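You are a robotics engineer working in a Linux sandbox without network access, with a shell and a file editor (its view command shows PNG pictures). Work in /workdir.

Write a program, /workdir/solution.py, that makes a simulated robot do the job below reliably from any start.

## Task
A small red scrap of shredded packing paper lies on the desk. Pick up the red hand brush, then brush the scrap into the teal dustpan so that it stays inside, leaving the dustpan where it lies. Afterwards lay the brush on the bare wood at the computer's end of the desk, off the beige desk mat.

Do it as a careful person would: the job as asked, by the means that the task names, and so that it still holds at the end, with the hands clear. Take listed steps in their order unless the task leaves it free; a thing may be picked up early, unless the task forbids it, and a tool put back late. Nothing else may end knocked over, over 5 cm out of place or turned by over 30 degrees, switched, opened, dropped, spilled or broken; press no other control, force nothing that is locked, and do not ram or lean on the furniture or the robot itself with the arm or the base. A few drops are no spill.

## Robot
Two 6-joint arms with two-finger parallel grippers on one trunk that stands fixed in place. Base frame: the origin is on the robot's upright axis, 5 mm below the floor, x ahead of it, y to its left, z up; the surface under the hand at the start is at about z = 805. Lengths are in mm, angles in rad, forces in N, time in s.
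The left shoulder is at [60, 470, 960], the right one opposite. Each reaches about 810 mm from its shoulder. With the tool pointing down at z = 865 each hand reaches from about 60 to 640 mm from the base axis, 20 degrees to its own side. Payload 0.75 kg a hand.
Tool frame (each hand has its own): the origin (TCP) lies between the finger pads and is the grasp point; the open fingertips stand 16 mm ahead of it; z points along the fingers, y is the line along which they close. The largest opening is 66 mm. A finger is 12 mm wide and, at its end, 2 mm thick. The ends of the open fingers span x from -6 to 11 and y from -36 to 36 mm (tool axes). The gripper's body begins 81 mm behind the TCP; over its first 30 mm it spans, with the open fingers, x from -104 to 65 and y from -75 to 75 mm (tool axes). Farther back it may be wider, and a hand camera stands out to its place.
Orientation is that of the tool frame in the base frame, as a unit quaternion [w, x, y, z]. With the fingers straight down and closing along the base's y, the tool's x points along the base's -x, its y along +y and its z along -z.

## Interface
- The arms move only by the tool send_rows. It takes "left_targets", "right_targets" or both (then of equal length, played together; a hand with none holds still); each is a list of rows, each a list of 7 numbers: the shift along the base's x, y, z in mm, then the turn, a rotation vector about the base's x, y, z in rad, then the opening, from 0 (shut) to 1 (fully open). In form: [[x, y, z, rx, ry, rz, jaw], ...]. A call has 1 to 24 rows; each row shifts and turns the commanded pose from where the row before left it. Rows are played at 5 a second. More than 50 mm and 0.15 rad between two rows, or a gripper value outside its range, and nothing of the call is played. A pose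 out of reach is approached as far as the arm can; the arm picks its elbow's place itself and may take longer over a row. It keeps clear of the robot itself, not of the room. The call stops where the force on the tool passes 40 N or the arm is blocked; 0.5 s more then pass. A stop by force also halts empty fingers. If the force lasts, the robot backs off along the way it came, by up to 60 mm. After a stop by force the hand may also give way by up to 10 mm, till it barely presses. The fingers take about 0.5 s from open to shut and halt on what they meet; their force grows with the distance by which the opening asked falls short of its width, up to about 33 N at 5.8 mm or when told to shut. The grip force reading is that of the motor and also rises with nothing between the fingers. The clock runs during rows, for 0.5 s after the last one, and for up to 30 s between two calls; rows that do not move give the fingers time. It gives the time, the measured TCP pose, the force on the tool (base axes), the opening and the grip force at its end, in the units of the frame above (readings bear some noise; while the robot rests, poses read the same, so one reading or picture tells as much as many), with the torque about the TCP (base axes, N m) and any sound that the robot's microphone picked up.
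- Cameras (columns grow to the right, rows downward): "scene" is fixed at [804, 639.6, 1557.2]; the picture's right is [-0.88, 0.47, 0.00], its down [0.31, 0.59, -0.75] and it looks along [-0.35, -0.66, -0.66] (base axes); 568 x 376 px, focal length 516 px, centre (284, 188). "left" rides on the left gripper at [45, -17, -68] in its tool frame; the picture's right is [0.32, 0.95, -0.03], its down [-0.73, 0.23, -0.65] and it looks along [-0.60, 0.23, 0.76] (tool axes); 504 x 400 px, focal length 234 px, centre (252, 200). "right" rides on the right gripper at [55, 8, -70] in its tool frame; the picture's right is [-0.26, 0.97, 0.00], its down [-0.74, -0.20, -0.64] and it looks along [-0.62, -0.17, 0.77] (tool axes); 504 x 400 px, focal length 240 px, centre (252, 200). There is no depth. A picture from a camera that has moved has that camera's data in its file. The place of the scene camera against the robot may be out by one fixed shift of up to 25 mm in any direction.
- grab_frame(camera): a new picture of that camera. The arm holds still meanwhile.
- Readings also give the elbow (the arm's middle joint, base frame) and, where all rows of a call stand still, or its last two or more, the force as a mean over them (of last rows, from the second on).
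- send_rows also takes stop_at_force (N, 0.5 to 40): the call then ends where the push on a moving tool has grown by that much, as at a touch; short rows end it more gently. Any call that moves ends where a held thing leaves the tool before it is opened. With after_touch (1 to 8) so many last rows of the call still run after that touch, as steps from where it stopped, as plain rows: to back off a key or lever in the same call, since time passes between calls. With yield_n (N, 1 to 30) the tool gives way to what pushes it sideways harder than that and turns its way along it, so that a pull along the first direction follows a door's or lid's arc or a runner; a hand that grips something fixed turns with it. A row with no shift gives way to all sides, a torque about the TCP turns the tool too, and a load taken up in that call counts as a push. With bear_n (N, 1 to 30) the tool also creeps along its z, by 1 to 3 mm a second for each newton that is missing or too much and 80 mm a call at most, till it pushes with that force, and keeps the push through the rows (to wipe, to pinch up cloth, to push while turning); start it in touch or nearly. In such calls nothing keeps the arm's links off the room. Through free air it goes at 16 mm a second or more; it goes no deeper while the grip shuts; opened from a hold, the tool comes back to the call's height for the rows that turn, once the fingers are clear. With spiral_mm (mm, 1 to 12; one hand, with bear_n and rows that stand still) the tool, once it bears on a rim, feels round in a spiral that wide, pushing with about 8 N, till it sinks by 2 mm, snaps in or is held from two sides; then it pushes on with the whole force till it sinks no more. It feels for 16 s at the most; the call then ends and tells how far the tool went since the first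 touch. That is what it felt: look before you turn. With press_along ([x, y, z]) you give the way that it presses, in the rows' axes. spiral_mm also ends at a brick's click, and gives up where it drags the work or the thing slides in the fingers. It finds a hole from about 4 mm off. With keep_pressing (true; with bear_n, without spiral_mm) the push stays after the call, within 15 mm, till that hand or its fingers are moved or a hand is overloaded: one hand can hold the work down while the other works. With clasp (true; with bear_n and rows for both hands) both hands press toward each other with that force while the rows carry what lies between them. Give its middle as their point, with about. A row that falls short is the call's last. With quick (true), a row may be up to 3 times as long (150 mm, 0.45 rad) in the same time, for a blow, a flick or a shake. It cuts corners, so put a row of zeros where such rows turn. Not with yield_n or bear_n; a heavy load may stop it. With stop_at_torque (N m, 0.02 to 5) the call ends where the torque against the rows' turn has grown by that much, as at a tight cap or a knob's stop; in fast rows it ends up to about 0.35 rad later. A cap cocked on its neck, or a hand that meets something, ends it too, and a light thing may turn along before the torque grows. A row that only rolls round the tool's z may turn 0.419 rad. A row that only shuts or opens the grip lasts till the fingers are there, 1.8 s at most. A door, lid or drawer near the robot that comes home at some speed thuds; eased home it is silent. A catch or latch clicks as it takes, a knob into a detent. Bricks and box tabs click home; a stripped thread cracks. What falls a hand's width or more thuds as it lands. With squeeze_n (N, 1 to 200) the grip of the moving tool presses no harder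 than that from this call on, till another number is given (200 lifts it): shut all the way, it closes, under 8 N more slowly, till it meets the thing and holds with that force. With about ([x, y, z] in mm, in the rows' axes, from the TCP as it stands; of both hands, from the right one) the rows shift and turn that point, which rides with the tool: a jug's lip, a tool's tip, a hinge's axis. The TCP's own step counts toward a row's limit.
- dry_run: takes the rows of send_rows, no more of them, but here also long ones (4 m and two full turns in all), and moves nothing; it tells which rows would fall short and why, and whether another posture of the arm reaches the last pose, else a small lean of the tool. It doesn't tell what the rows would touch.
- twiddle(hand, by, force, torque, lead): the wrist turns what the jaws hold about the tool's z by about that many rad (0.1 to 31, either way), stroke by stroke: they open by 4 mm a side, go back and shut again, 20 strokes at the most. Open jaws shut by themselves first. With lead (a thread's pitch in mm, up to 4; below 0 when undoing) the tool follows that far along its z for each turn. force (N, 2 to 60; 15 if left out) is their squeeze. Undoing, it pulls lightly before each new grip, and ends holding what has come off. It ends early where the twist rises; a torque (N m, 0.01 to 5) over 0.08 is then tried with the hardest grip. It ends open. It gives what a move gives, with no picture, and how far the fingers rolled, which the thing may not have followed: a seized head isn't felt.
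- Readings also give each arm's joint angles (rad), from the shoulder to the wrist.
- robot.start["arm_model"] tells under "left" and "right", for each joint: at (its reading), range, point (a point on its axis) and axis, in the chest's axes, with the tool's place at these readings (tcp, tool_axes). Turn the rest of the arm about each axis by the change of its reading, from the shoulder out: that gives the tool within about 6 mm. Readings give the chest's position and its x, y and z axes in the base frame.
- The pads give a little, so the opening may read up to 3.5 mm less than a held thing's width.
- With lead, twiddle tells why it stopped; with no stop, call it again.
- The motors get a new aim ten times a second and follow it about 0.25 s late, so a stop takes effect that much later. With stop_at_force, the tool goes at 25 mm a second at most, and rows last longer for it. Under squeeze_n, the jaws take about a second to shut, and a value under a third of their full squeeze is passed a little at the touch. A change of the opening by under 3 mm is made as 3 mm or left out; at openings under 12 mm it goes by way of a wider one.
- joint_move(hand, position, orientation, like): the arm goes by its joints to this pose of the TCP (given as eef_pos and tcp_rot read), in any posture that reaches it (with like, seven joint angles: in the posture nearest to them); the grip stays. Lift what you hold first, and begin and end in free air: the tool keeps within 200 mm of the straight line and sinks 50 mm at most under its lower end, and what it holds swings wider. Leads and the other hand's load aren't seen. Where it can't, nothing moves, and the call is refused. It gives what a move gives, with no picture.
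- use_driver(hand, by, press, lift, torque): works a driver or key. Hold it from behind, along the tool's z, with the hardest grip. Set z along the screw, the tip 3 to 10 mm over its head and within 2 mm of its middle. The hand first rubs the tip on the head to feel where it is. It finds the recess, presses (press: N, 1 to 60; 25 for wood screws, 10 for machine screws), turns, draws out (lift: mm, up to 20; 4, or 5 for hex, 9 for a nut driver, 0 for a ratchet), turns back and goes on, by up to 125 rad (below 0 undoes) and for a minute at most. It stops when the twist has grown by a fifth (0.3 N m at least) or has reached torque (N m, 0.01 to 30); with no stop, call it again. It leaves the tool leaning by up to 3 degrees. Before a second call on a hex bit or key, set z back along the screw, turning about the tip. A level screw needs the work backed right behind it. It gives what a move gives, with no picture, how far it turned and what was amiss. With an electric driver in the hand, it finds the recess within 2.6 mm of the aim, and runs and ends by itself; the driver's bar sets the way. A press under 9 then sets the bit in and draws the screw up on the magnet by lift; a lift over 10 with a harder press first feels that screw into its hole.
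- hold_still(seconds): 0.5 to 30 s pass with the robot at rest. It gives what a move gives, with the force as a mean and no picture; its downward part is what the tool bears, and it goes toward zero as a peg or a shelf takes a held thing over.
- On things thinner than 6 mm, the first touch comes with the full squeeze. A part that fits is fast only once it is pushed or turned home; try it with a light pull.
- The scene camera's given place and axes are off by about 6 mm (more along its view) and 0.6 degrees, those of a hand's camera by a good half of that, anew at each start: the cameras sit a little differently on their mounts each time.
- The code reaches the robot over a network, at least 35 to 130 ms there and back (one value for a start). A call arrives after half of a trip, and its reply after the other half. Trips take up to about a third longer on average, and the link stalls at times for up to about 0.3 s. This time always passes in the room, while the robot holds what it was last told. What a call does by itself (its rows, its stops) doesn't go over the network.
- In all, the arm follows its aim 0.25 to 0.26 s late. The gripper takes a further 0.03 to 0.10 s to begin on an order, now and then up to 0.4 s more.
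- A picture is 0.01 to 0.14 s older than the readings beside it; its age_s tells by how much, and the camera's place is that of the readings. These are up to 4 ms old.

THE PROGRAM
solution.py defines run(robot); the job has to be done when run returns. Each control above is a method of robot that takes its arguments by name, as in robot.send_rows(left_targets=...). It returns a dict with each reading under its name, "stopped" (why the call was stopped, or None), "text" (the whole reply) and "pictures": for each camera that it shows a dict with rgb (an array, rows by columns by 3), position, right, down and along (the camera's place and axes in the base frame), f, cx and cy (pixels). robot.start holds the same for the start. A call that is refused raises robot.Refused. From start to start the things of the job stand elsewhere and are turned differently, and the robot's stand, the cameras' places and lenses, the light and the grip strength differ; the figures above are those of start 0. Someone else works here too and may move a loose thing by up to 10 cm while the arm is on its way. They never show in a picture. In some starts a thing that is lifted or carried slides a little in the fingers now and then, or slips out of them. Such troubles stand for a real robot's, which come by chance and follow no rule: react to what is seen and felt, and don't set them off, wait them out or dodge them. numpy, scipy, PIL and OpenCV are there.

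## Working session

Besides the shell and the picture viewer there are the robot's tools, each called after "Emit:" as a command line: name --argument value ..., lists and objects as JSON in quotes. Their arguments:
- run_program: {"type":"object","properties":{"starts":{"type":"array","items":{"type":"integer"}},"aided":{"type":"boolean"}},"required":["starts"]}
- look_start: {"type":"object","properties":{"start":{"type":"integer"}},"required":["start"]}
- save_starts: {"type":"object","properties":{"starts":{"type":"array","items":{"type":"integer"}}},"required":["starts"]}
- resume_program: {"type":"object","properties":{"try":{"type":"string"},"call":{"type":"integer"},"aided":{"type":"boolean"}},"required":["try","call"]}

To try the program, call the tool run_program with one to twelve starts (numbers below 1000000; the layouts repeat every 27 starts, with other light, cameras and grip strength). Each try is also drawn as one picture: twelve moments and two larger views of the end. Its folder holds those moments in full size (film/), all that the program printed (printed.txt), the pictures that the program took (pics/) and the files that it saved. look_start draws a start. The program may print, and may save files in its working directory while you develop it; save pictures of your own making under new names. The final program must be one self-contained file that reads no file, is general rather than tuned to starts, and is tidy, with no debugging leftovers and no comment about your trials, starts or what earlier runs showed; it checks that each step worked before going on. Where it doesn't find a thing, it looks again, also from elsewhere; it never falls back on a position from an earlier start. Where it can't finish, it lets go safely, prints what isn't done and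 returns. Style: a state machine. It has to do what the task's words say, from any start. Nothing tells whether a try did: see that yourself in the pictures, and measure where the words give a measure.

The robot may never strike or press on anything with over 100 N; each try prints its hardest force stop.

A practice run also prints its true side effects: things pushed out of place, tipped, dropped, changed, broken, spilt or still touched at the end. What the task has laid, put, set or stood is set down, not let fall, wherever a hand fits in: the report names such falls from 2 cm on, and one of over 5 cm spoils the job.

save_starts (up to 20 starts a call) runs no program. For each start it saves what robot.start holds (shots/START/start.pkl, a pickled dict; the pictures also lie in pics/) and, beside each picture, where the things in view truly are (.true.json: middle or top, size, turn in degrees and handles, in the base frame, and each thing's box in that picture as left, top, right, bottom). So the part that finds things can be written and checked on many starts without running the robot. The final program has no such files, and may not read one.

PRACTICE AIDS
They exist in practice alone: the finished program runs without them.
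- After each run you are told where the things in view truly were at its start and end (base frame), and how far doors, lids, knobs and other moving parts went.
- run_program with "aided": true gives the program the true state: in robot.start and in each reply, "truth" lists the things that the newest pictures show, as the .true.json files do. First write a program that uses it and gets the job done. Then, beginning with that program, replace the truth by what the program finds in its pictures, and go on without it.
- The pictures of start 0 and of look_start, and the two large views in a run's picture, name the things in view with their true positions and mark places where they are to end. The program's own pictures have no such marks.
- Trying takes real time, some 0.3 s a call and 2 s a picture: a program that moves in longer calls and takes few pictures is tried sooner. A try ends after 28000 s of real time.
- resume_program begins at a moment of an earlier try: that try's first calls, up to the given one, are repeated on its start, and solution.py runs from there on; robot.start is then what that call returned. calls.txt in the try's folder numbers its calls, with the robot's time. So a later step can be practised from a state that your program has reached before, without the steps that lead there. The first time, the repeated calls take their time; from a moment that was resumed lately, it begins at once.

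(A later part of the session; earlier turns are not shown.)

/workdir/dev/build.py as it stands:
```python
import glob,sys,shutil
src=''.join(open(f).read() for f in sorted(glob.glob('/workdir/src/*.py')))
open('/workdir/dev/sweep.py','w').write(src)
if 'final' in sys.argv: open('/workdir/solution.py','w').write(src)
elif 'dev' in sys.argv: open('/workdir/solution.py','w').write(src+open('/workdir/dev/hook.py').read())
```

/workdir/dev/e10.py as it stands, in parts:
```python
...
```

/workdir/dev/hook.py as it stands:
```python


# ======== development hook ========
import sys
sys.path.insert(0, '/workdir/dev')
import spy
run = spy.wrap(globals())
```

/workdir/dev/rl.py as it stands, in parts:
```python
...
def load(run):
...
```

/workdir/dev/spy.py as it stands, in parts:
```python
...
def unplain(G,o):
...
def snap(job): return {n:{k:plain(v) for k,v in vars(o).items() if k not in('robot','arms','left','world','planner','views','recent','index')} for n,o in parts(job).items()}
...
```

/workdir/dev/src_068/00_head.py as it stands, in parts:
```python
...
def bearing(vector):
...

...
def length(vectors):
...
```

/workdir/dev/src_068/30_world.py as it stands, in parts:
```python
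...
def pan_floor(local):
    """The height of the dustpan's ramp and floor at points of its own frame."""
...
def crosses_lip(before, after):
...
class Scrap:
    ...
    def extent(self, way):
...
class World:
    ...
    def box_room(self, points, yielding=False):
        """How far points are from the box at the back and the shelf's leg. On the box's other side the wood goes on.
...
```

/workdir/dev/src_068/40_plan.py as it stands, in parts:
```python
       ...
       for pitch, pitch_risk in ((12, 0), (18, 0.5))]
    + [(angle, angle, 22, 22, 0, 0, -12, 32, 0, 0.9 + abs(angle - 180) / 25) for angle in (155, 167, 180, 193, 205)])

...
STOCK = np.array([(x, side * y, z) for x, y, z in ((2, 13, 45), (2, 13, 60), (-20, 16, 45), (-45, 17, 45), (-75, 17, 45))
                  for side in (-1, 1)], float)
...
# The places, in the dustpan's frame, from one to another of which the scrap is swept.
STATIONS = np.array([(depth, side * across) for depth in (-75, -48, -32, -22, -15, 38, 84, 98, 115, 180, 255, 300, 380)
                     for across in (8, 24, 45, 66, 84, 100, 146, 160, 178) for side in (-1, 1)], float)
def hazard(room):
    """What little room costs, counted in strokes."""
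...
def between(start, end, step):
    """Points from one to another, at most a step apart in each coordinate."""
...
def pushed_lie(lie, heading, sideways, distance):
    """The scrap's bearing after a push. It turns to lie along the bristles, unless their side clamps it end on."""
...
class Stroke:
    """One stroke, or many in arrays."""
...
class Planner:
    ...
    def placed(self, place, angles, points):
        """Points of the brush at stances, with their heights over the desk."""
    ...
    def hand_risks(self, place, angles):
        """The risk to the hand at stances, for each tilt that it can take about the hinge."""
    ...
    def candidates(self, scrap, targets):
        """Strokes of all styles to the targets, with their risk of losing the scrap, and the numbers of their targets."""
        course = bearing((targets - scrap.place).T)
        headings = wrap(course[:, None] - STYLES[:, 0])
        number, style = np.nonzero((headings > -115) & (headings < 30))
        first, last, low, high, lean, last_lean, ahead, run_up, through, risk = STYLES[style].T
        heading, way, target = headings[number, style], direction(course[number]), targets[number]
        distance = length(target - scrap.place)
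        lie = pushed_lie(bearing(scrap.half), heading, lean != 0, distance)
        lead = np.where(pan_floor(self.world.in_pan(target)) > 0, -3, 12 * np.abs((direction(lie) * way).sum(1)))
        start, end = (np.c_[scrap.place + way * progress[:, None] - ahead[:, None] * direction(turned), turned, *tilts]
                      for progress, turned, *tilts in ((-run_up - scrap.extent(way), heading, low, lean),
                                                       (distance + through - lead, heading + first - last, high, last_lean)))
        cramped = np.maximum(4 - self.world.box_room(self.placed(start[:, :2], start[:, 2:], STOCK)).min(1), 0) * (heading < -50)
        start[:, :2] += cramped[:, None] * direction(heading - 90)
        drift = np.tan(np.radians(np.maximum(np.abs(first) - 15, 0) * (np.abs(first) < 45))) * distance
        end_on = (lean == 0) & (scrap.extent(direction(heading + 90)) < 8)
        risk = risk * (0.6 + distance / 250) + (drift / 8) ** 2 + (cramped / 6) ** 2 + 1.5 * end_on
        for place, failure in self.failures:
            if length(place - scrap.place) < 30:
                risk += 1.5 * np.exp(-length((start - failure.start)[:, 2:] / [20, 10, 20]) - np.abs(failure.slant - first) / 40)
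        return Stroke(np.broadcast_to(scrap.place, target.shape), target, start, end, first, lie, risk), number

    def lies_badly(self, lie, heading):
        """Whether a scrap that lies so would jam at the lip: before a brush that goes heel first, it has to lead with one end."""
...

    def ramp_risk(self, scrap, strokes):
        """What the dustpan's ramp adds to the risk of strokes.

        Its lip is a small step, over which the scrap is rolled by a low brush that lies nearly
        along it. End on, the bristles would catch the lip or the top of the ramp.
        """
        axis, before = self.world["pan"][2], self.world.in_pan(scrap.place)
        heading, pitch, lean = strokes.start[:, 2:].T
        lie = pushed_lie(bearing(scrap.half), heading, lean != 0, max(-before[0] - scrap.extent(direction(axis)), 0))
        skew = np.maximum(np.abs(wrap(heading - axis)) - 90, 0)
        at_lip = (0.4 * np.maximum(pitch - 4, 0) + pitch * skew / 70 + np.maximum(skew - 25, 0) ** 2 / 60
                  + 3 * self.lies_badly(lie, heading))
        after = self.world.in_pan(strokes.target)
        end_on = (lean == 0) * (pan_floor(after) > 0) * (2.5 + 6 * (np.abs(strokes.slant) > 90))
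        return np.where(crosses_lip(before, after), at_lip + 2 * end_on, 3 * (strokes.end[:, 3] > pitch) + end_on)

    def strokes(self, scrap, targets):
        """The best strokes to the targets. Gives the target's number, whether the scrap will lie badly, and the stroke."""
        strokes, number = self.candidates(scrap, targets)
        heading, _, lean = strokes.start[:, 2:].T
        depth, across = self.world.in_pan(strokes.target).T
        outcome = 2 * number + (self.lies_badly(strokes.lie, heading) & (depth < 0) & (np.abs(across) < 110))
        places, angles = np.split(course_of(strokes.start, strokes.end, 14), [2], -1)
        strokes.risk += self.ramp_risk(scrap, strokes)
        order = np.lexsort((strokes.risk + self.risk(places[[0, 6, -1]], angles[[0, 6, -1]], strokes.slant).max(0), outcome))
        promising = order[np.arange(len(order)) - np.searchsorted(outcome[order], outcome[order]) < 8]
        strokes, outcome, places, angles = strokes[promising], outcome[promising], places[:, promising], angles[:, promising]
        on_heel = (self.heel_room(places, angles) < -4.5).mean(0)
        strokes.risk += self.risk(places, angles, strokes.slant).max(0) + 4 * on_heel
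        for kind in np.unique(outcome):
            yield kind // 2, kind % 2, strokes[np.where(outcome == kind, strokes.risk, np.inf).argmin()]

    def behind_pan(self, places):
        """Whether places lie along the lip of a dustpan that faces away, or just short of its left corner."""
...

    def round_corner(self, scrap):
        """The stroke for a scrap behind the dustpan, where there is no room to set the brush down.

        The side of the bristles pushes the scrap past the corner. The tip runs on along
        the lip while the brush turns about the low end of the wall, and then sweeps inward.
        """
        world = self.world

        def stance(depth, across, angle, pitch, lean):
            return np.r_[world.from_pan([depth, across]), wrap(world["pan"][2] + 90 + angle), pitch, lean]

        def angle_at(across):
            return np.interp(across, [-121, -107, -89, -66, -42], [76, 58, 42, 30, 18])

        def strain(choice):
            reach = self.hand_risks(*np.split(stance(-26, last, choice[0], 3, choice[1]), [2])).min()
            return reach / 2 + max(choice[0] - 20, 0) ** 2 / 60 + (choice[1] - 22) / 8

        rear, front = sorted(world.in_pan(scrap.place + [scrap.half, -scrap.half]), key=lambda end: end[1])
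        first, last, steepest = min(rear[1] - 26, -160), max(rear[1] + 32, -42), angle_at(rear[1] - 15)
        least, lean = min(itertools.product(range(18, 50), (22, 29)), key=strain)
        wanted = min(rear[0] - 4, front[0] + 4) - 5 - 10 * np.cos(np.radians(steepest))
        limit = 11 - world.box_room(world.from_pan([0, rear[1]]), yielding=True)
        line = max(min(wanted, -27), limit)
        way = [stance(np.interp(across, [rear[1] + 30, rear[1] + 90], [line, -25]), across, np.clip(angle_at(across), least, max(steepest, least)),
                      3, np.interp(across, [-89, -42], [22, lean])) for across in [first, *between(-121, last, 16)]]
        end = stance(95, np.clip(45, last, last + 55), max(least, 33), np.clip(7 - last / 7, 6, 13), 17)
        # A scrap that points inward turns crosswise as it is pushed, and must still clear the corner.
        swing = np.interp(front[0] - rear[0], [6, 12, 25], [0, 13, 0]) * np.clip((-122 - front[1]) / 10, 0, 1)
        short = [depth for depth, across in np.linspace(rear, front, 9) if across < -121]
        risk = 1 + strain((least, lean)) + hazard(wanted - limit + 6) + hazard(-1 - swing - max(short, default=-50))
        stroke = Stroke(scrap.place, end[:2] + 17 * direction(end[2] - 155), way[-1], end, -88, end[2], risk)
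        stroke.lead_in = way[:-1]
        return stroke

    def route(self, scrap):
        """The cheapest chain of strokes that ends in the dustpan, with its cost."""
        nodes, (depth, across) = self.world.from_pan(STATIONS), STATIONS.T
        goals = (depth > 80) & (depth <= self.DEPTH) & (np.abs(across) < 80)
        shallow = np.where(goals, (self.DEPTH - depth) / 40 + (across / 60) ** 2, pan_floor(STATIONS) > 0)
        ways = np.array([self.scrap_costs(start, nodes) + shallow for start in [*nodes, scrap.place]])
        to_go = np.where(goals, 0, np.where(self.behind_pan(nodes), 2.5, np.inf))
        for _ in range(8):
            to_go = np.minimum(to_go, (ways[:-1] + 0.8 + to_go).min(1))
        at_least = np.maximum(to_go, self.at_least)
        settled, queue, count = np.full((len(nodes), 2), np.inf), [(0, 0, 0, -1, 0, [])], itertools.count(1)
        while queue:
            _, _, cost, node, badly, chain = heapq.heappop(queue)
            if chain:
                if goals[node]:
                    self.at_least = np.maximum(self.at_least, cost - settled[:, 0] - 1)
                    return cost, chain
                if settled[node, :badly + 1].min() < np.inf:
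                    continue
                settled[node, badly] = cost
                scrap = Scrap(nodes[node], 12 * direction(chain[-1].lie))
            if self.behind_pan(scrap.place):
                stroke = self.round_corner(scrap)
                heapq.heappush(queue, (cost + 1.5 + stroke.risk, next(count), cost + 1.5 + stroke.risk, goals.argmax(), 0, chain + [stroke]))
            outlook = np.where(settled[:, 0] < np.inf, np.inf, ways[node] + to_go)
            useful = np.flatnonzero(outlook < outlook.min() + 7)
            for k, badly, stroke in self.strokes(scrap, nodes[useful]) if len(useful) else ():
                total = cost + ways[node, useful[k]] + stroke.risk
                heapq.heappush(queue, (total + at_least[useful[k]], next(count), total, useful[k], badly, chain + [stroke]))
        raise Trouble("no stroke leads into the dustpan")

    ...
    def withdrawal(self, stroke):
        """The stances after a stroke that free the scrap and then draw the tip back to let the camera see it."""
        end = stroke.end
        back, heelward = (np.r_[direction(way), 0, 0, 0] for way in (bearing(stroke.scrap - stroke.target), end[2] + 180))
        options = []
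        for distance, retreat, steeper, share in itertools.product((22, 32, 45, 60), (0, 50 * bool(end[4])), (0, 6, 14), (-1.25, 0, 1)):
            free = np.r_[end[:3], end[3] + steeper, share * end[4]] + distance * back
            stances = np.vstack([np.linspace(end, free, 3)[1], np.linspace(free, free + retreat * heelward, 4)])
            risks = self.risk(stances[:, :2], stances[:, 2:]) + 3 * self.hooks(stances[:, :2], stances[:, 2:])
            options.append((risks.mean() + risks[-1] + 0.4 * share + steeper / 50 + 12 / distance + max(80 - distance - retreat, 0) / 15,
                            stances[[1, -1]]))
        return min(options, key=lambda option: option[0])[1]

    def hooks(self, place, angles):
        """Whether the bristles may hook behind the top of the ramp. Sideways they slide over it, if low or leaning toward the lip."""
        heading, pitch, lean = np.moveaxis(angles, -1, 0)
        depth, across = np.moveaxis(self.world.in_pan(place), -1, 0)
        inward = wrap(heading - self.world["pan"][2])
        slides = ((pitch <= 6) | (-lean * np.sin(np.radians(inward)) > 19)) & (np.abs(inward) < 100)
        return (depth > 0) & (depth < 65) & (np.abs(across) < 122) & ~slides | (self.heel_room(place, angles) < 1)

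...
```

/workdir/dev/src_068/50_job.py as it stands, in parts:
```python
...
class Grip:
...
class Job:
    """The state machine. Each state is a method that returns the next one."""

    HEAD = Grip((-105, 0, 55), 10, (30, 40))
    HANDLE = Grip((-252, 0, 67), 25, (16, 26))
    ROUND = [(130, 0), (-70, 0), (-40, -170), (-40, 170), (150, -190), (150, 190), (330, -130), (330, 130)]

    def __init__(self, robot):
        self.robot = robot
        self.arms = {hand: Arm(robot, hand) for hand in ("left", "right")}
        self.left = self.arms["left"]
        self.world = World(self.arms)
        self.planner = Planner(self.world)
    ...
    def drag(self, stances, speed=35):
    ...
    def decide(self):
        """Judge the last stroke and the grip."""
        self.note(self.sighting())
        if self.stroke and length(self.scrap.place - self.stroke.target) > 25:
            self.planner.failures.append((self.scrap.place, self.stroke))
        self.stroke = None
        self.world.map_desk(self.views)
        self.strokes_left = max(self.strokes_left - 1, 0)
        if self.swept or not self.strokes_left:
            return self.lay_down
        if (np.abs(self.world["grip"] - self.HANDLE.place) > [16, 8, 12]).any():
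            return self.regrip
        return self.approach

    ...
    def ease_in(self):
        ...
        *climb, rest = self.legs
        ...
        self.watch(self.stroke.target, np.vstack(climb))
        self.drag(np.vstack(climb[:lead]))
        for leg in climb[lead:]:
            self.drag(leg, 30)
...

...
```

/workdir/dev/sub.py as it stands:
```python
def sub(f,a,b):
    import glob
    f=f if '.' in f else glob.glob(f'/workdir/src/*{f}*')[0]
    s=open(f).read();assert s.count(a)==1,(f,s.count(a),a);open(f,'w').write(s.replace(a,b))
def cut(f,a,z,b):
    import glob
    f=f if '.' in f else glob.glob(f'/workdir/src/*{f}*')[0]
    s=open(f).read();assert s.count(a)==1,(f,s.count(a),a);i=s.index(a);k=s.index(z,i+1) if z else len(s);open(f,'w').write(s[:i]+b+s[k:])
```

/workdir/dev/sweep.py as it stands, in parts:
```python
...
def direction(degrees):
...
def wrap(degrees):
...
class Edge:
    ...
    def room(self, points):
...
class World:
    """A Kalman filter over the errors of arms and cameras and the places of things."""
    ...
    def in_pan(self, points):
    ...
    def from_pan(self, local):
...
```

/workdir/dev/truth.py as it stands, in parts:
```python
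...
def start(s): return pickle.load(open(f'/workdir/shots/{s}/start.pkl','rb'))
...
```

```bash
cd /workdir; grep -E "^[A-Z]|drag|plan|STOP|->" runs/068_start511/spy.txt | sed -n 12,62p | cut -c1-170; python dev/e58.py 068_start511 44 88
```

```text
SWEEP @35 t55
    drag 37 to 405 30 -37 10 -22 err -2 -8 -1 1 0
    drag 38 to 246 -163 -37 10 -22 err -3 -2 0 1 0
WITHDRAW @39 t61
    drag 40 to 323 -147 -37 10 28 err 0 0 0 1 0
FIND_SCRAP @40 t65
   -> S[258 -168]  TRUE S[398 -4 a179 t0] dpan[0 0 0] berr[142 172 z-8 y57.4] grip[-251 0 60] w20.1
APPROACH @41 t65
    plan 14.9 2.1s | phi0/0 h-1 p12-12 r2 ->[38 -160] +2
    drag 43 to 288 -170 -1 12 0 err 0 0 0 -1 0
AIM @43 t76
SWEEP @45 t77
    drag 47 to 288 -170 -1 12 0 err -3 -1 0 1 0
    drag 48 to 44 -160 -1 12 0 err -1 2 0 1 1
WITHDRAW @49 t83
    drag 50 to 103 -161 -1 12 0 err 0 2 0 1 0
FIND_SCRAP @50 t85
   -> S[28 -156]  TRUE S[398 -4 a179 t0] dpan[0 0 0] berr[-73 202 z3 y88.8] grip[-254 1 59] w20.1
APPROACH @51 t85
    plan 14.6 1.3s | phi8/8 h-1 p12-12 r3 ->[-15 -160] +1
    drag 53 to 59 -153 -1 -1 0 err -1 -1 0 2 0
AIM @53 t96
SWEEP @55 t99
    drag 57 to 59 -152 -1 12 0 err 4 5 1 -3 1
    drag 58 to 2 -159 -1 12 0 err 3 0 0 -1 0
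WITHDRAW @59 t104
    drag 60 to 62 -153 -1 12 0 err 0 2 0 1 0
FIND_SCRAP @60 t106
   -> S[-11 -157]  TRUE S[-9 -156 a176 t0] dpan[0 0 0] berr[0 -1 z1 y0.0] gap 27/28 grip[-253 0 59] w20.1
APPROACH @64 t111
    plan 8.9 0.5s | CORNER phi-88/-101 h-69 p3-13 r7 ->[109 4] +0
    drag 66 to -27 -183 -13 3 0 err -1 2 0 -1 0
AIM @66 t121
PUSH_IN @69 t128
    drag 73 to -27 -183 -13 3 22 err 1 4 1 -1 0
    drag 74 to -27 -121 -13 3 22 err 2 1 0 -1 0
    drag 75 to -26 -105 -33 3 22 err 2 -1 0 1 0
    drag 76 to -26 -90 -47 3 22 err 1 4 0 2 0
    drag 77 to -25 -74 -55 3 22 err 1 1 0 -1 0
    drag 78 to -25 -58 -63 3 22 err -1 -6 0 -3 0
    drag 79 to 95 13 -56 13 17 err 6 -9 -1 -2 0
WITHDRAW @80 t148
FIND_SCRAP @84 t155
   -> S[23 -26]  TRUE S[26 -26 a121 t170] dpan[3 1 0] berr[-3 -1 z1 y-1.8] gap 24/-30 grip[-253 0 60] w19.4
APPROACH @84 t155
    plan 3.8 0.6s | phi-124/-100 h-25 p6-6 r2 ->[84 8] +0
   STOP 86 stopped in row 15 (left hand): the held thing left the tool; the commanded pose is now the measured one
RECOVER @86 t163
LET_GO @86 t163
RECOVER @104 t189
LET_GO @104 t189
44 r3 w20.1
46 r3 w20.1
47 l1 w20.1
48 l15 w20.1
50 l5 w20.1
52 r21 w20.1
53 l7 w20.1
54 r11 w20.1
56 r7 w20.1
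57 l4 w20.1
58 l4 w20.1
60 l5 B[  50 -154] th88 tilt14 z67 P[ 549. -173.    0.] K[836. -91. 860. -85. 180.] w20.1
61 r3 B[  50 -154] th88 tilt14 z67 P[ 549. -173.    0.] K[836. -91. 860. -85. 180.] w20.1
63 r8 S[  -9 -156] a176 t0 B[  51 -154] th88 tilt14 z67 P[ 549. -173.    0.] K[836. -91. 860. -85. 180.] w20.1
65 r10 S[  -9 -156] a176 t0 B[  51 -153] th88 tilt14 z67 P[ 549. -173.    0.] K[836. -91. 860. -85. 180.] w20.1
66 l22 S[  -9 -156] a176 t0 B[ -29 -190] th78 tilt5 z43 P[ 549. -173.    0.] K[842. -94. 860. -86. 180.] w20.1
67 r24 S[  -9 -156] a176 t0 B[ -29 -190] th78 tilt5 z43 P[ 549. -173.    0.] K[842. -94. 860. -86. 180.] w20.1
68 r6 S[  -9 -156] a176 t0 B[ -29 -190] th78 tilt5 z43 P[ 549. -173.    0.] K[842. -94. 860. -86. 180.] w20.1
70 r21 S[  -9 -156] a176 t0 B[ -30 -190] th78 tilt5 z43 P[ 549. -173.    0.] K[843. -94. 860. -86. 180.] w20.1
71 r1 S[  -9 -156] a176 t0 B[ -30 -190] th78 tilt5 z43 P[ 549. -173.    0.] K[843. -94. 860. -86. 180.] w20.1
72 r3 S[  -6 -155] a176 t0 B[ -27 -190] th78 tilt5 z43 P[ 552. -172.    0.] K[843. -94. 860. -86. 180.] w20.1
73 l4 S[  -6 -155] a176 t0 B[ -26 -183] th81 tilt16 z43 P[ 552. -172.    0.] K[ 844. -103.  860.  -83.  180.] w20.1
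74 l3 S[  -3 -125] a170 t0 B[ -25 -120] th81 tilt17 z43 P[ 552. -172.    0.] K[ 857. -144.  860.  -71.  180.] w20.1
75 l4 S[ -10 -122] a158 t0 B[ -29 -109] th64 tilt15 z46 P[ 552. -172.    0.] K[ 857. -151.  860.  -68.  180.] w19.7
76 l3 S[ -16 -113] a147 t0 B[-29 -90] th49 tilt17 z46 P[ 552. -172.    0.] K[ 857. -158.  860.  -65.  180.] w19.4
77 l2 S[-15 -93] a127 t0 B[-23 -72] th39 tilt16 z41 P[ 552. -172.    0.] K[ 857. -165.  860.  -62.  180.] w19.4
78 l2 S[ -7 -60] a118 t41 B[ -9 -51] th28 tilt16 z40 P[ 552. -172.    0.] K[ 859. -169.  860.  -60.  180.] w19.0
79 l10 S[ 26 -27] a121 t170 B[103  35] th37 tilt17 z65 P[ 552. -172.    0.] K[ 858. -179.  860.  -57.  180.] w19.4
80 r8 S[ 26 -26] a121 t170 B[103  35] th37 tilt17 z66 P[ 552. -172.    0.] K[ 858. -179.  860.  -57.  180.] w19.0
81 r11 S[ 26 -26] a121 t170 B[102  35] th37 tilt17 z66 P[ 552. -172.    0.] K[ 858. -179.  860.  -57.  180.] w19.0
83 r11 S[ 26 -26] a121 t170 B[102  35] th37 tilt17 z66 P[ 552. -172.    0.] K[ 858. -179.  860.  -57.  180.] w19.0
85 r6 S[ 26 -26] a121 t170 B[102  35] th37 tilt17 z67 P[ 552. -172.    0.] K[ 858. -179.  860.  -57.  180.] w19.0
86 l17 S[ 26 -26] a121 t170 B[44 17] th30 tilt77 z132 P[ 552. -172.    0.] K[ 858. -179.  860.  -57.  180.] w0.0
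87 l3 S[ 26 -26] a121 t170 B[ -83 -114] th60 tilt90 z18 P[ 552. -172.    0.] K[ 858. -179.  860.  -57.  180.] w6.1
88 l3 S[ 26 -26] a121 t170 B[ -83 -114] th60 tilt90 z18 P[ 552. -172.    0.] K[ 858. -179.  860.  -57.  180.] w11.9
```

```bash
cd /workdir; for d in runs/0{59,60,61,68}_start*; do echo "$(basename $d | sed 's/_start/ /') $(grep -o 'grip\[[^]]*\] w[0-9.]*' $d/spy.txt | sed 's/grip//' | awk 'NR==1{a=$0} NR==2{b=$0} {z=$0} END{print a" | "b" | "z}')"; done; sed -n 168,362p src/30_world.py
```

```text
059 407 [-254 -1 66 0 0] w21.5 | [-254 -1 67 0 1] w21.5 | [-258 -1 73 -1 1] w21.5
059 408 [-255 0 67 0 0] w21.6 | [-257 0 67 -1 -1] w21.4 | [-256 0 68 -1 -1] w21.4
059 418 [-252 0 67 0 0] w21.6 | [-249 -1 67 0 1] w21.6 | [-254 0 66 0 2] w21.6
059 421 [-255 0 64 0 0] w21.6 | [-254 0 64 0 -1] w21.6 | [-259 -1 67 0 2] w21.8
059 424 [-251 -1 65 0 0] w21.8 | [-250 -2 63 0 0] w21.4 | [-253 -1 66 0 1] w21.8
059 428 [-252 0 65 0 0] w21.6 | [-250 -1 66 0 0] w21.6 | [-250 -1 66 0 0] w21.6
059 429 [-253 -1 66 0 1] w21.4 | [-252 -2 66 -1 2] w21.4 | [-253 -2 67 1 3] w21.6
059 430 [-254 0 67 0 0] w21.5 | [-253 -1 66 0 0] w21.5 | [-255 -1 66 -1 0] w21.5
060 100  |  | 
060 181  |  | 
060 19  |  | 
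060 208  |  | 
060 378 [-257 0 64 0 0] w21.8 | [-257 0 63 0 -1] w21.6 | [-256 0 65 0 2] w21.6
060 407 [-252 0 63 0 0] w21.5 | [-253 0 62 0 -1] w21.5 | [-253 1 65 0 1] w21.5
060 418 [-253 0 64 0 0] w21.2 | [-250 -1 64 0 1] w21.6 | [-257 -1 61 -1 1] w21.6
060 429 [-251 -1 65 0 0] w21.6 | [-250 -1 64 -1 1] w21.4 | [-250 -1 63 0 2] w21.7
060 46  |  | 
060 73  |  | 
061 433 [-254 0 64 0 0] w21.4 | [-255 0 62 0 -1] w21.4 | [-255 1 64 0 0] w21.8
061 435 [-253 0 63 0 1] w21.6 | [-250 -1 64 0 1] w21.6 | [-256 0 60 0 1] w21.4
061 436 [-253 0 64 0 0] w21.4 | [-251 -1 65 0 0] w21.4 | [-254 -1 67 0 2] w21.4
061 439 [-252 0 65 0 0] w21.6 | [-252 0 63 0 0] w21.6 | [-252 0 63 0 3] w21.6
061 443 [-254 0 66 0 0] w21.4 | [-256 -1 66 0 2] w21.4 | [-253 0 66 0 0] w21.4
061 455 [-257 0 62 0 0] w21.6 | [-257 0 64 0 1] w21.6 | [-260 -3 64 -1 1] w21.6
061 457 [-250 0 64 0 0] w21.3 | [-249 0 62 0 1] w21.3 | [-253 -1 60 1 2] w21.7
061 462 [-251 0 65 -1 0] w21.5 | [-252 -1 66 -1 1] w21.5 | [-256 -3 71 -1 -1] w21.8
061 482 [-254 0 62 0 0] w21.4 | [-252 0 62 0 1] w21.4 | [-248 1 67 -2 10] w21.6
061 484 [-253 -1 63 0 0] w21.3 | [-253 -1 63 0 0] w21.3 | [-260 -1 71 -1 0] w21.6
068 488 [-255 0 62] w21.4 | [-255 -1 63] w21.6 | [-260 -1 79] w21.6
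068 489 [-253 0 66] w21.6 | [-253 0 67] w21.6 | [-256 0 65] w21.6
068 499 [-251 0 63] w21.4 | [-249 0 64] w21.4 | [-256 0 65] w21.8
068 502 [-254 0 65] w21.5 | [-254 0 65] w21.5 | [-257 1 63] w21.5
068 505 [-255 0 63] w21.4 | [-253 0 62] w21.4 | [-257 0 62] w21.4
068 509 [-255 0 64] w21.6 | [-254 -1 65] w21.8 | [-259 0 72] w21.8
068 510 [-252 0 63] w21.4 | [-252 0 63] w21.8 | [-256 -1 64] w21.8
068 511 [-251 0 61] w20.4 | [-251 0 60] w20.1 | [-253 0 60] w19.4
068 516 [-253 0 64] w21.7 | [-252 0 63] w21.6 | [-257 -1 64] w21.7
068 538 [-253 0 64] w21.4 | [-255 0 63] w21.6 | [-264 0 65] w21.6
        rotation = axes @ attitude(0, np.degrees(swing))
        return frame(rotation, tool[:3, 3] - rotation @ lever)

    def rest_brush(self, joints):
        """Expect the held brush to rest on its tip, or on its heel if the handle is pressed down."""
        self.reset("rise", self.floor(self.held_brush(joints)[:2, 3]))
        heel = apply(self.held_brush(joints), [-150, 0, -1.5])
        sunk = self.desk + self.floor(heel) - heel[2]
        if sunk > -2:
            self["rise"][0] += 2.5 * max(sunk, 0)
            self.loosen("rise", [6])

    def pose(self, thing, view=None):
        if thing == "brush" and self.held:
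            return self.held_brush(view.joints["left"] if view else self.arms["left"].joints)
        x, y, heading, *height = self[thing]
        return frame(attitude(heading), [x, y, self.desk + sum(height)])

    def relative(self, thing, view):
        return np.linalg.inv(self.camera(view)) @ self.pose(thing, view)

    def measure(self, thing, view):
        """Fit a thing near its expected place. Gives the fit and the estimate that would follow."""
        pose = self.relative(thing, view)
        back = np.linalg.inv(pose)
        slope = np.zeros((6, len(self.state)))
        for k in range(len(self.state)):
            self.state[k] += 1e-4
            slope[:, k] = difference(back @ self.relative(thing, view), np.eye(4)) / 1e-4
            self.state[k] -= 1e-4
        wobble = [0.5, 0.5, 0.5, 0.02, 0.006, 0.004] if thing == "brush" else [0.5] * 3 + [0.002] * 3
        spread = slope @ self.covariance @ slope.T + np.diag(np.square(wobble))
        fit = view.fit(SHAPES[thing], pose, spread)
        gain = self.covariance @ slope.T @ np.linalg.inv(spread)
        learnt = spread - np.linalg.inv(np.linalg.inv(spread) + fit.information)
        return fit, (self.state + gain @ fit.step, self.covariance - gain @ learnt @ gain.T)

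    def guesses(self, thing, view):
        """Places on the desk at which a thing would best cover the patches of its colour."""
        shape, camera = SHAPES[thing], self.camera(view)
        mask, back = view.masks[shape[0][0]], np.linalg.inv(camera)
        worth = np.where(mask, 1.0, np.where(view.masks["dark"], -0.05, -0.7)).astype(np.float32)
        middle = np.vstack([part[1] for part in shape[:2]]).mean(0) * [0.6 if thing == "pan" else 0.8, 0, 0.8]
        _, _, stats, centres = cv2.connectedComponentsWithStats(mask.astype(np.uint8))
        places = view.on_plane(camera, centres, self.desk + middle[2])
        patches = [k for k in np.argsort(-stats[:, 4]) if k and stats[k, 4] > 200 and 200 < length(places[k]) < 850]
        ranked = []
        for k in patches[:2]:
            for heading in range(-180, 180, 15):
                rotation, tries = attitude(heading), []
                for shift in [(x, y, 0) for x in (-70, -35, 0, 35, 70) for y in ((-50, 0, 50) if thing == "pan" else (0,))]:
                    x, y = places[k] - (rotation @ (middle + shift))[:2]
                    cover = view.silhouette(shape, back @ frame(rotation, [x, y, self.desk]))
                    tries.append((float(np.vdot(worth, cover)), x, y, heading))
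                ranked.append(max(tries))
        return [guess[1:] for guess in sorted(ranked, reverse=True)[:6] if guess[0] > 0]

    def search(self, thing, view):
        """Look for a thing all over a picture. Gives the best sure fit, if any, and its estimate."""
        before, block, found = (self.state, self.covariance), self.index[thing], []
        last, guesses = self[thing][:3], self.guesses(thing, view)
        if guesses and thing in self.known:
            guesses += [last + [*70 * direction(way), 0] for way in range(0, 360, 60)] + [last]
        for guess in guesses:
            self.state, self.covariance = before[0].copy(), before[1].copy()
            self.reset(thing, guess if thing == "pan" else [*guess, 1.5])
            self[thing][:3] = self.measure(thing, view)[1][0][block][:3]
            fit, after = self.measure(thing, view)
            move = after[0][block][:3] - last
            near = thing in self.known and length(move[:2]) < 130 and abs(wrap(move[2])) < 35
            pinned = fit.hits >= 55 and np.diag(after[1])[block].max() < 5 ** 2
            if fit.good and fit.agreement > 0.85 and (fit.coverage > 0.4 or near and pinned):
                found.append((fit, after))
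        self.state, self.covariance = before
        return max(found, key=lambda entry: entry[0].hits, default=(None, None))

    def regain_grip(self, view):
        """Look for the held brush as if it had slid in the fingers. Gives the sure fit, if any, and its estimate."""
        before = self.covariance.copy()
        self.loosen("grip", [10, 1, 5])
        fit, after = self.measure("brush", view)
        self.covariance = before
        return (fit, after) if fit.good and fit.agreement > 0.85 and fit.hits > 80 else (None, None)

    def learn(self, view):
        """Take in a picture, and note in it what it shows."""
        self.reset("shake", 0)
        for hand in self.arms:
            self.loosen(hand, [0.0005] * 6)
        if self.held:
            self.rest_brush(view.joints["left"])
            self.loosen("grip", [0.7, 0.1, 0.4])
        for thing in ("brush", "pan"):
            if thing == "pan" and "brush" in self.known:
                view.hide(SHAPES["brush"] + TUFTS, self.relative("brush", view), ("teal", "dark"))
            fit, after = self.measure(thing, view) if thing in self.known else (None, None)
            good = fit is not None and fit.good
            if not (good and fit.agreement > 0.9 and fit.surprise < 4.5):
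                rival, elsewhere = self.regain_grip(view) if thing == "brush" and self.held else self.search(thing, view)
                if rival and (not good or rival.hits > 1.1 * fit.hits or rival.surprise < fit.surprise - 3):
                    good, after = True, elsewhere
            if good:
                self.state, self.covariance = after
                view.things.add(thing)
        self.known |= view.things
        if self.box:
            view.specks = self.specks(view)

    def wood_seen(self, view, places):
        """How much like bare wood places of the desk look in a picture, and which of them it shows."""
        back = np.linalg.inv(self.camera(view))
        hidden = np.any([*view.masks.values(), view.silhouette(SHAPES["pan"], self.relative("pan", view)),
                         view.silhouette(TUFTS, self.relative("brush", view))], 0)
        hidden = ndimage.binary_opening(hidden, np.ones((4, 4)))

        def at(image, points):
            spots = apply(back, np.concatenate([points, np.full(points.shape[:-1] + (1,), self.desk)], -1))
            return view.sample(image, view.project(spots)) * (spots[..., 2] > 50)

        ring = self.from_pan(direction(np.arange(0, 360, 2.0)) * [[[150]], [[170]], [[190]]] + [105, 0])
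        warmth, hue = view.red + view.yellow, view.red - view.yellow
        usable = (at(~hidden, ring) > 0.99) & (at(warmth, ring) > 0.2)
        if usable.sum() < 20:
            return np.zeros((3, *places.shape[:-1]))
        wood = np.clip((warmth / np.median(at(warmth, ring)[usable]) - 0.55) / 0.25, 0, 1)
        wood *= np.clip(2 - np.abs(hue - np.median(at(hue, ring)[usable])) / 0.07, 0, 1)
        return at(wood * ~hidden, places), at(~hidden, places), at(view.masks["dark"], places)

    def wood_map(self, views, middle, radius, dark_weight):
        """Dark patches may be a finger or may lie beyond the wood, so they have a weight of their own."""
        ticks = np.arange(-radius, radius + 1, 2.0)
        wood, shown, dark = np.sum([self.wood_seen(view, middle + np.stack(np.meshgrid(ticks, ticks), -1)) for view in views], 0)
        shown += dark_weight * dark
        return WoodMap(middle, np.where(shown > 0.1, np.minimum(1.5 * wood / np.maximum(shown, 0.1), 1), np.nan))

    def map_desk(self, views):
        """Find the borders of the bare wood from the desk's front edge and the mat's edge."""
        self.reset("shake", 0)
        wood = self.wood_map(views, self.from_pan([105, 0]), 450, 0.15)
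        corners = [(wood.edge(heading, 100, 420, (-120, 330)), wood.edge(heading - 90, 120, 420, (-250, 250)))
                   for heading in np.arange(-15, 15.1, 0.5)]
        front, mat = max(corners, key=lambda corner: corner[0][0] + corner[1][0])
        if front[0] < 90 or mat[0] < 70:
            return False
        self.front, self.mat = front[1], mat[1]
        self.back, self.end = self.front.opposite(self.WOOD_DEPTH), self.mat.opposite(self.WOOD_WIDTH)
        return self.find_box(views)

    def find_box(self, views):
        """Find the foot of the box at the back."""
        middle = np.linalg.solve([self.mat.inward, self.back.inward], [self.mat.offset + self.WOOD_WIDTH / 2, self.back.offset])
        wood = self.wood_map(views, middle, 200, 0)
        support, edge = max((wood.edge(bearing(self.back.inward) + skew, -60, 60, (-110, 110))
                             for skew in np.arange(-20, 20.1, 0.5)), key=lambda entry: entry[0])
        if support < 80:
            return False
        self.box = edge
        support, flank = wood.edge(bearing(edge.inward) + 90, -160, -40, edge.room(middle) + [4, 22])
        self.flank = flank if support > 13 else self.flank or Edge(flank.inward, 1000)
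        return True

    def specks(self, view):
        """The specks of a picture that are redder than all around them, have a scrap's shape and lie on the desk."""
        camera = self.camera(view)
        redness = cv2.GaussianBlur(view.red - 0.5 * np.maximum(view.yellow, 0), (0, 0), 0.9)
        dark_red = redness - 0.3 * cv2.GaussianBlur(np.log(view.rgb[..., 1] + 8), (0, 0), 0.9)
        excess = cv2.morphologyEx(dark_red, cv2.MORPH_TOPHAT, cv2.getStructuringElement(cv2.MORPH_ELLIPSE, (13, 13)))
        labels, _ = ndimage.label(excess > 0.11, np.ones((3, 3)))
        barred = cv2.dilate(view.silhouette(SHAPES["brush"], self.relative("brush", view)), np.ones((5, 5), np.uint8))
        barred |= view.silhouette(SHAPES["pan"][1:2], self.relative("pan", view))
        barred = np.pad(barred[4:-4, 4:-4], 4, constant_values=1)
        grey = view.masks["dark"] | (view.red + view.yellow < 0.1) & ~view.masks["teal"]
        found = []
        for label in np.flatnonzero(np.bincount(labels.ravel()) >= 14)[1:]:
            speck = labels == label
            pixels = np.argwhere(speck & (excess > 0.35 * excess[speck].max()))[:, ::-1]
            height = self.desk + 2 + self.floor(view.on_plane(camera, pixels.mean(0), self.desk + 3))
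            points = view.on_plane(camera, pixels, height)
            place = points.mean(0)
            on_desk = min(self.front.room(place) - 4, self.box_room(place) + 3, self.mat.room(place) + 120,
                          self.end.room(place) + 10) > 0
            if not on_desk or len(pixels) < 8 or barred[speck].mean() > 0.15:
                continue
            variances, axes = np.linalg.eigh(np.cov(points.T))
            width, size = np.sqrt(12 * np.abs(variances))
            distance = cv2.distanceTransform((~speck).astype(np.uint8), cv2.DIST_L2, 3)
            ring = (distance > 2) & (distance < 5)
            stand_out = np.mean([image[speck].max() - np.percentile(image[ring], 90) for image in (redness, dark_red)])
            contrast = stand_out / (0.8 - min(np.median(redness[ring]), 0.1))
            # The ramp is the only grey ground; elsewhere a speck in grey is a slit in one of the hands.
            on_ramp = (np.abs(self.in_pan(place) - [22, 0]) < [32, 125]).all()
            if max(14, 1.6 * width) < size < 36 and contrast > 0.2 and (on_ramp or grey[ring].mean() < 0.6):
                found.append(Scrap(place, axes[:, 1] * size / 2, contrast, camera[:3, 3]))
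        return found
grep: runs/060_start100/spy.txt: No such file or directory
grep: runs/060_start181/spy.txt: No such file or directory
grep: runs/060_start19/spy.txt: No such file or directory
grep: runs/060_start208/spy.txt: No such file or directory
grep: runs/060_start46/spy.txt: No such file or directory
grep: runs/060_start73/spy.txt: No such file or directory
```

```bash
cd /workdir/dev; cat > e59.py <<'E'
"box pose in the desk frame, first seen in aided runs, and the estimated flank"
import glob,pickle,numpy as np,os
from sweep import *
import sweep,spy
for d in sorted(glob.glob('/workdir/runs/0[56][189]_start*')):
    if not os.path.exists(d+'/snap.pkl'): continue
    L=pickle.load(open(d+'/log.pkl','rb'));T={}
    for o in L[:70]:
        tr=o.get('truth') or []
        if isinstance(tr,dict): tr=tr['things']
        for t in tr: T.setdefault(t['name']+('_top' if 'top' in t else ''),t)
    if 'keycap box' not in T: continue
    D=T['standing desk right end_top'];a=D['yaw']+90;o=np.array(D['top'][:2]);E=direction([a,a+90]);b=T['keycap box']
    c=np.array(b['centre'][:2]);e=direction([b['yaw'],b['yaw']-90]);sz=b['size']
    left=c+e[1]*sz[1]/2-e[0]*sz[0]/2;right=left+e[0]*sz[0]
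    S=pickle.load(open(d+'/snap.pkl','rb'));ks=[k for k in S if k[1]=='approach']
    if not ks: continue
    W=S[ks[min(2,len(ks)-1)]]['world'];fl=spy.unplain(vars(sweep),W['flank']);mat=spy.unplain(vars(sweep),W['mat']);bx=spy.unplain(vars(sweep),W['box'])
    P=T['dustpan'];pc=np.array(P['centre'][:2])+171.5*direction(P['yaw']);h=P['yaw']+180
    w=World({});w.state=W['state'];me=lambda p:w.from_pan((p-pc)@direction([h,h+90]).T)
    s=int(d.split('start')[1])
    print(s,s%27,sz,'left corner',((left-o)@E.T).round(),'right',((right-o)@E.T).round(),'yaw',round(wrap(b['yaw']+90-a)),'flank err %.0f box err %.0f %.0f'%(fl.room(me(right)),bx.room(me(left)),bx.room(me(right))),'mat room of left %.0f'%mat.room(me(left)),'pan',w.in_pan(me(left)).round())
E
python e59.py
```

```text
407 2 [200.0, 170.0, 108.0] left corner [260. 115.] right [256. -85.] yaw -1 flank err -2 box err 2 5 mat room of left 110 pan [-109. -153.]
408 3 [200.0, 170.0, 108.0] left corner [250. 119.] right [243. -81.] yaw -2 flank err 1 box err 6 3 mat room of left 103 pan [ -35. -212.]
418 13 [200.0, 170.0, 108.0] left corner [246. 117.] right [249. -83.] yaw 1 flank err 1 box err 2 3 mat room of left 109 pan [ -60. -217.]
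421 16 [200.0, 170.0, 108.0] left corner [239.  99.] right [267. -99.] yaw 8 flank err -4 box err 2 -2 mat room of left 125 pan [ -62. -172.]
428 23 [200.0, 170.0, 108.0] left corner [260. 120.] right [235. -79.] yaw -7 flank err -0 box err 4 2 mat room of left 102 pan [ -25. -255.]
429 24 [200.0, 170.0, 108.0] left corner [222.  85.] right [ 267. -110.] yaw 13 flank err -5 box err 4 5 mat room of left 138 pan [ -55. -154.]
433 1 [200.0, 170.0, 108.0] left corner [243. 106.] right [257. -94.] yaw 4 flank err -781 box err -2 -1 mat room of left 118 pan [348. 214.]
435 3 [200.0, 170.0, 108.0] left corner [250. 119.] right [243. -81.] yaw -2 flank err 0 box err 4 2 mat room of left 105 pan [ -35. -212.]
436 4 [200.0, 170.0, 108.0] left corner [249. 108.] right [263. -92.] yaw 4 flank err -2 box err -3 -5 mat room of left 113 pan [402. 100.]
439 7 [200.0, 170.0, 108.0] left corner [255. 118.] right [245. -82.] yaw -3 flank err 0 box err 2 -1 mat room of left 104 pan [367. 149.]
443 11 [200.0, 170.0, 108.0] left corner [239. 108.] right [249. -92.] yaw 3 flank err -801 box err 1 3 mat room of left 116 pan [ 22. 243.]
455 23 [200.0, 170.0, 108.0] left corner [260. 120.] right [235. -79.] yaw -7 flank err -1 box err 4 3 mat room of left 103 pan [ -25. -255.]
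462 3 [200.0, 170.0, 108.0] left corner [250. 119.] right [243. -81.] yaw -2 flank err -2 box err 3 1 mat room of left 105 pan [ -35. -212.]
482 23 [200.0, 170.0, 108.0] left corner [260. 120.] right [235. -79.] yaw -7 flank err 0 box err 3 3 mat room of left 104 pan [ -25. -255.]
484 25 [200.0, 170.0, 108.0] left corner [237.  99.] right [ 254. -100.] yaw 5 flank err -1 box err 1 2 mat room of left 123 pan [ -22. -174.]
488 2 [200.0, 170.0, 108.0] left corner [260. 115.] right [256. -85.] yaw -1 flank err 2 box err 0 3 mat room of left 109 pan [-109. -153.]
489 3 [200.0, 170.0, 108.0] left corner [250. 119.] right [243. -81.] yaw -2 flank err -1 box err 4 2 mat room of left 104 pan [ -35. -212.]
499 13 [200.0, 170.0, 108.0] left corner [246. 118.] right [249. -82.] yaw 1 flank err -2 box err 3 6 mat room of left 108 pan [ -60. -218.]
502 16 [200.0, 170.0, 108.0] left corner [239.  99.] right [267. -99.] yaw 8 flank err -5 box err 1 -1 mat room of left 126 pan [ -62. -172.]
509 23 [200.0, 170.0, 108.0] left corner [260. 120.] right [235. -79.] yaw -7 flank err 0 box err 2 0 mat room of left 100 pan [ -25. -255.]
510 24 [200.0, 170.0, 108.0] left corner [222.  85.] right [ 267. -110.] yaw 13 flank err -672 box err 7 6 mat room of left 142 pan [ -55. -154.]
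511 25 [200.0, 170.0, 108.0] left corner [237.  99.] right [ 254. -100.] yaw 5 flank err -2 box err 0 2 mat room of left 124 pan [ -22. -174.]
516 3 [200.0, 170.0, 108.0] left corner [250. 119.] right [243. -81.] yaw -2 flank err 1 box err 5 2 mat room of left 104 pan [ -35. -212.]
538 25 [200.0, 170.0, 108.0] left corner [239.  99.] right [ 256. -100.] yaw 5 flank err -3 box err -2 -2 mat room of left 123 pan [ -24. -174.]
```

```bash
cd /workdir/dev; cat > ed.py <<'E'
from sub import *
sub('plan','''    + [(angle, angle, 22, 22, 0, 0, -12, 32, 0, 0.9 + abs(angle - 180) / 25) for angle in (155, 167, 180, 193, 205)])''',
'''    + [(angle, angle, pitch, pitch, 0, 0, -12, 30, 0, pitch / 24 + abs(angle - 180) / 25)
       for angle in (155, 167, 180, 193, 205) for pitch in (22, 30)])''')
sub('plan','-15, 38, 84, 98','-15, 38, 60, 84, 98')
sub('plan','''        for place, failure in self.failures:
            if length(place - scrap.place) < 30:
                risk += 1.5 * np.exp(-length((start - failure.start)[:, 2:] / [20, 10, 20]) - np.abs(failure.slant - first) / 40)
        return Stroke(np.broadcast_to(scrap.place, target.shape), target, start, end, first, lie, risk), number
''','''        risk += self.distrust(scrap, start, first)
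        return Stroke(np.broadcast_to(scrap.place, target.shape), target, start, end, first, lie, risk), number

    def distrust(self, scrap, start, slant):
        """The added risk of strokes that are like one which has left the scrap hereabouts."""
        return sum(1.5 * np.exp(-length((start - failure.start)[..., 2:] / [20, 10, 20]) - np.abs(failure.slant - slant) / 40)
                   for place, failure in self.failures if length(place - scrap.place) < 30)
''')
cut('plan','    def ramp_risk','    def strokes','''    def ramp_risk(self, scrap, strokes):
        """What the dustpan's ramp adds to the risk of strokes.

        Its lip is a small step, over which the scrap is rolled by a low brush that lies nearly
        along it. End on, the bristles would catch the lip or the top of the ramp. Behind that top
        the scrap drops out of the reach of a brush that goes heel first, and has to be drawn on.
        """
        axis, before = self.world["pan"][2], self.world.in_pan(scrap.place)
        heading, pitch, lean = strokes.start[:, 2:].T
        lie = pushed_lie(bearing(scrap.half), heading, lean != 0, max(-before[0] - scrap.extent(direction(axis)), 0))
        skew = np.maximum(np.abs(wrap(heading - axis)) - 90, 0)
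        at_lip = (0.4 * np.maximum(pitch - 4, 0) + pitch * skew / 70 + np.maximum(skew - 25, 0) ** 2 / 60
                  + 3 * self.lies_badly(lie, heading))
        after = self.world.in_pan(strokes.target)
        inside, drawn = pan_floor(after) > 0, np.abs(strokes.slant) > 140
        end_on = (lean == 0) * inside * np.where(drawn & (skew > 40) & (before[0] > 15), 1.5 * (before[0] < 45), 2.5 + 6 * drawn)
        dropped = (lean != 0) * inside * (skew > 15) * (before[0] < 80) * (after[:, 0] > 70)
        return 4 * dropped + np.where(crosses_lip(before, after), at_lip + 2 * end_on, 3 * (strokes.end[:, 3] > pitch) + end_on)

''')
cut('plan','    def round_corner','    def route','''    def round_corner(self, scrap):
        """The stroke for a scrap behind the dustpan, where there is no room to set the brush down.

        The side of the bristles pushes the scrap past the corner. The tip runs on along the lip
        while the brush turns about the low end of the wall, and then sweeps to the top of the ramp.
        """
        world = self.world

        def stance(depth, across, angle, pitch, lean):
            return np.r_[world.from_pan([depth, across]), wrap(world["pan"][2] + 90 + angle), pitch, lean]

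        def width(angle):
            """A brush that cannot be turned far keeps wide of the lip, to let the scrap turn with it."""
            return np.interp(angle, [24, 30], [0, 1])

        def turning_point(angle):
            return -25 - 10 * width(angle), max(rear[1] + 32, -42 - 22 * width(angle))

        def strain(choice):
            reach = self.hand_risks(*np.split(stance(*turning_point(choice[0]), choice[0], 3, choice[1]), [2])).min()
            return reach / 2 + max(choice[0] - 20, 0) ** 2 / 60 + (choice[1] - 22) / 8

        def angle_at(across):
            return np.interp(across, [-160, -121, -107, -89, -66, -42], [76 + 12 * width(least), 76, 58, 42, 30, 18])

        rear, front = sorted(world.in_pan(scrap.place + [scrap.half, -scrap.half]), key=lambda end: end[1])
        least, lean = min(itertools.product(range(18, 50), (22, 29)), key=strain)
        (last_depth, last), steepest = turning_point(least), max(angle_at(rear[1] - 15), least)
        wanted = min(rear[0] - 4, front[0] + 4) - 5 - 10 * np.cos(np.radians(min(steepest, 76)))
        limit = 11 - world.box_room(world.from_pan([0, rear[1]]), yielding=True)
        depths = [max(min(wanted, -27), limit), last_depth]
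        way = [stance(np.interp(across, rear[1] + [30, 90], depths), across, np.clip(angle_at(across), least, steepest),
                      3, np.interp(across, [-89, -42], [22, lean])) for across in [min(rear[1] - 26, -160), *between(-121, last, 16)]]
        cramped = max(3 - world.box_room(self.placed(way[0][:2], way[0][2:], STOCK)).min(), 0)
        way.insert(0, way[0] - np.r_[cramped * direction(way[0][2]), 0, 0, 0])
        # A scrap that points inward turns crosswise as it is pushed, and must still clear the corner.
        swing = np.interp(front[0] - rear[0], [6, 12, 25], [0, 13, 0]) * np.clip((-122 - front[1]) / 10, 0, 1)
        short = [depth for depth, across in np.linspace(rear, front, 9) if across < -121]
        risk = (1 + strain((least, lean)) + self.distrust(scrap, way[-1], -88) + hazard(wanted - limit + 6)
                + hazard(-1 - swing - max(short, default=-50)) + hazard(world.mat.room(way[0]) - 97) * (cramped > 3))
        end = stance(36, last + 26, max(least, 26), 7, 20)
        stroke = Stroke(scrap.place, world.from_pan([60, last + 11]), way[-1], end, -88, end[2], risk)
        stroke.lead_in = way[:-1]
        return stroke

''')
sub('plan','''        to_go = np.where(goals, 0, np.where(self.behind_pan(nodes), 2.5, np.inf))''','''        to_go = np.where(goals, 0, np.where(self.behind_pan(nodes), 4.5, np.inf))''')
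sub('plan','''                heapq.heappush(queue, (cost + 1.5 + stroke.risk, next(count), cost + 1.5 + stroke.risk, goals.argmax(), 0, chain + [stroke]))
''','''                total = cost + 1.5 + stroke.risk
                heapq.heappush(queue, (total, next(count), total, length(nodes - stroke.target).argmin(), 0, chain + [stroke]))
''')
sub('plan','bearing(stroke.scrap - stroke.target), end[2] + 180','bearing(stroke.start - end), end[2] + 180')
sub('plan','''        slides = ((pitch <= 6) | (-lean * np.sin(np.radians(inward)) > 19)) & (np.abs(inward) < 100)
''','''        slides = np.where(np.abs(inward) < 100, (pitch <= 6) | (-lean * np.sin(np.radians(inward)) > 19), depth < 36)
''')
sub('job','Grip((-252, 0, 67)','Grip((-252, 0, 70)')
sub('job','> [16, 8, 12]','> [16, 8, 10]')
sub('job','''        self.drag(np.vstack(climb[:lead]))
''','''        for leg in climb[:lead]:
            self.drag(leg)
''')
E
python ed.py; python build.py dev; python e10.py 3 23 25 13 2 16 19 24 11 12 22
```

```text
3 13.1 3.9s [410. -62.] | phi100/100 h-68 p4-4 r0.0 >255,-178 a177 | phi0/0 h-8 p12-12 r2.6 >-15,-160 a86 | C phi-88/-91 h-72 p3-7 r1.7 >60,-31 a116 | phi180/180 h-33 p22-22 r1.8 >98,-45 a61
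23 14.0 5.1s [ 413. -102.] | phi88/88 h-83 p10-10 r0.6 >255,-178 a117 | phi0/0 h-24 p12-12 r1.0 >-15,-160 a86 | C phi-88/-88 h-82 p3-7 r4.1 >60,-49 a119 | phi193/193 h-34 p30-30 r1.9 >115,-45 a76
25 13.4 2.9s [398.  -4.] | phi88/88 h-37 p6-6 r1.1 >255,-178 a142 | phi0/0 h-6 p12-12 r1.8 >-15,-146 a83 | C phi-88/-95 h-71 p3-7 r1.6 >60,-31 a116 | phi180/180 h-28 p22-22 r1.5 >98,-45 a61
13 11.1 8.2s [ 381. -144.] | phi88/88 h-82 p4-4 r0.0 >255,-178 a107 | phi0/0 h-13 p12-12 r1.0 >-15,-160 a86 | C phi-88/-91 h-77 p3-7 r1.6 >60,-31 a116 | phi205/205 h-34 p22-22 r2.4 >98,-24 a65
2 11.4 22.2s [376. -89.] | phi100/100 h-64 p4-4 r1.7 >255,-178 a37 | phi0/0 h-4 p12-12 r0.9 >-32,-160 a86 | C phi-88/-94 h-71 p3-7 r1.0 >60,-31 a116 | phi180/180 h-21 p30-30 r1.5 >115,-45 a69
16 11.2 8.8s [ 346. -239.] | phi8/8 h-49 p12-12 r0.7 >255,-160 a40 | phi8/8 h-8 p12-12 r1.1 >-15,-160 a82 | C phi-88/-94 h-70 p3-7 r1.2 >60,-31 a116 | phi180/180 h-28 p22-22 r1.6 >98,-45 a61
19 14.5 17.7s [347. -47.] | phi100/100 h-80 p2-2 r2.5 >255,-84 a101 | phi88/88 h0 p10-10 r0.9 >255,-178 a101 | phi0/0 h-5 p12-12 r1.0 >-32,-160 a86 | C phi-88/-94 h-72 p3-7 r1.0 >60,-31 a116 | phi-88/-88 h-94 p14-14 r1.4 >84,-24 a88
24 9.4 12.9s [ 306. -140.] | phi88/88 h-53 p4-4 r0.0 >255,-178 a60 | phi0/0 h-5 p12-12 r0.9 >-32,-160 a86 | C phi-88/-96 h-74 p3-7 r1.0 >60,-31 a116 | phi180/180 h-30 p30-30 r1.0 >98,-45 a61
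11 7.9 10.6s [ 158. -154.] | phi180/180 h-83 p22-22 r1.6 >-48,-160 a91 | phi88/88 h-76 p10-10 r0.7 >-75,66 a91 | phi-88/-88 h-21 p4-4 r0.1 >84,-8 a63
12 6.3 13.0s [  38. -186.] | phi88/88 h-4 p10-10 r0.5 >-48,-160 a75 | phi88/88 h-70 p2-2 r0.4 >-75,45 a75 | phi-88/-88 h-15 p4-4 r0.2 >84,-24 a64
22 7.5 10.2s [ 107. -160.] | phi180/180 h-83 p22-22 r1.4 >-48,-146 a84 | phi88/88 h-76 p2-2 r0.4 >-48,45 a84 | phi-88/-88 h-17 p4-4 r0.1 >84,-24 a60
```

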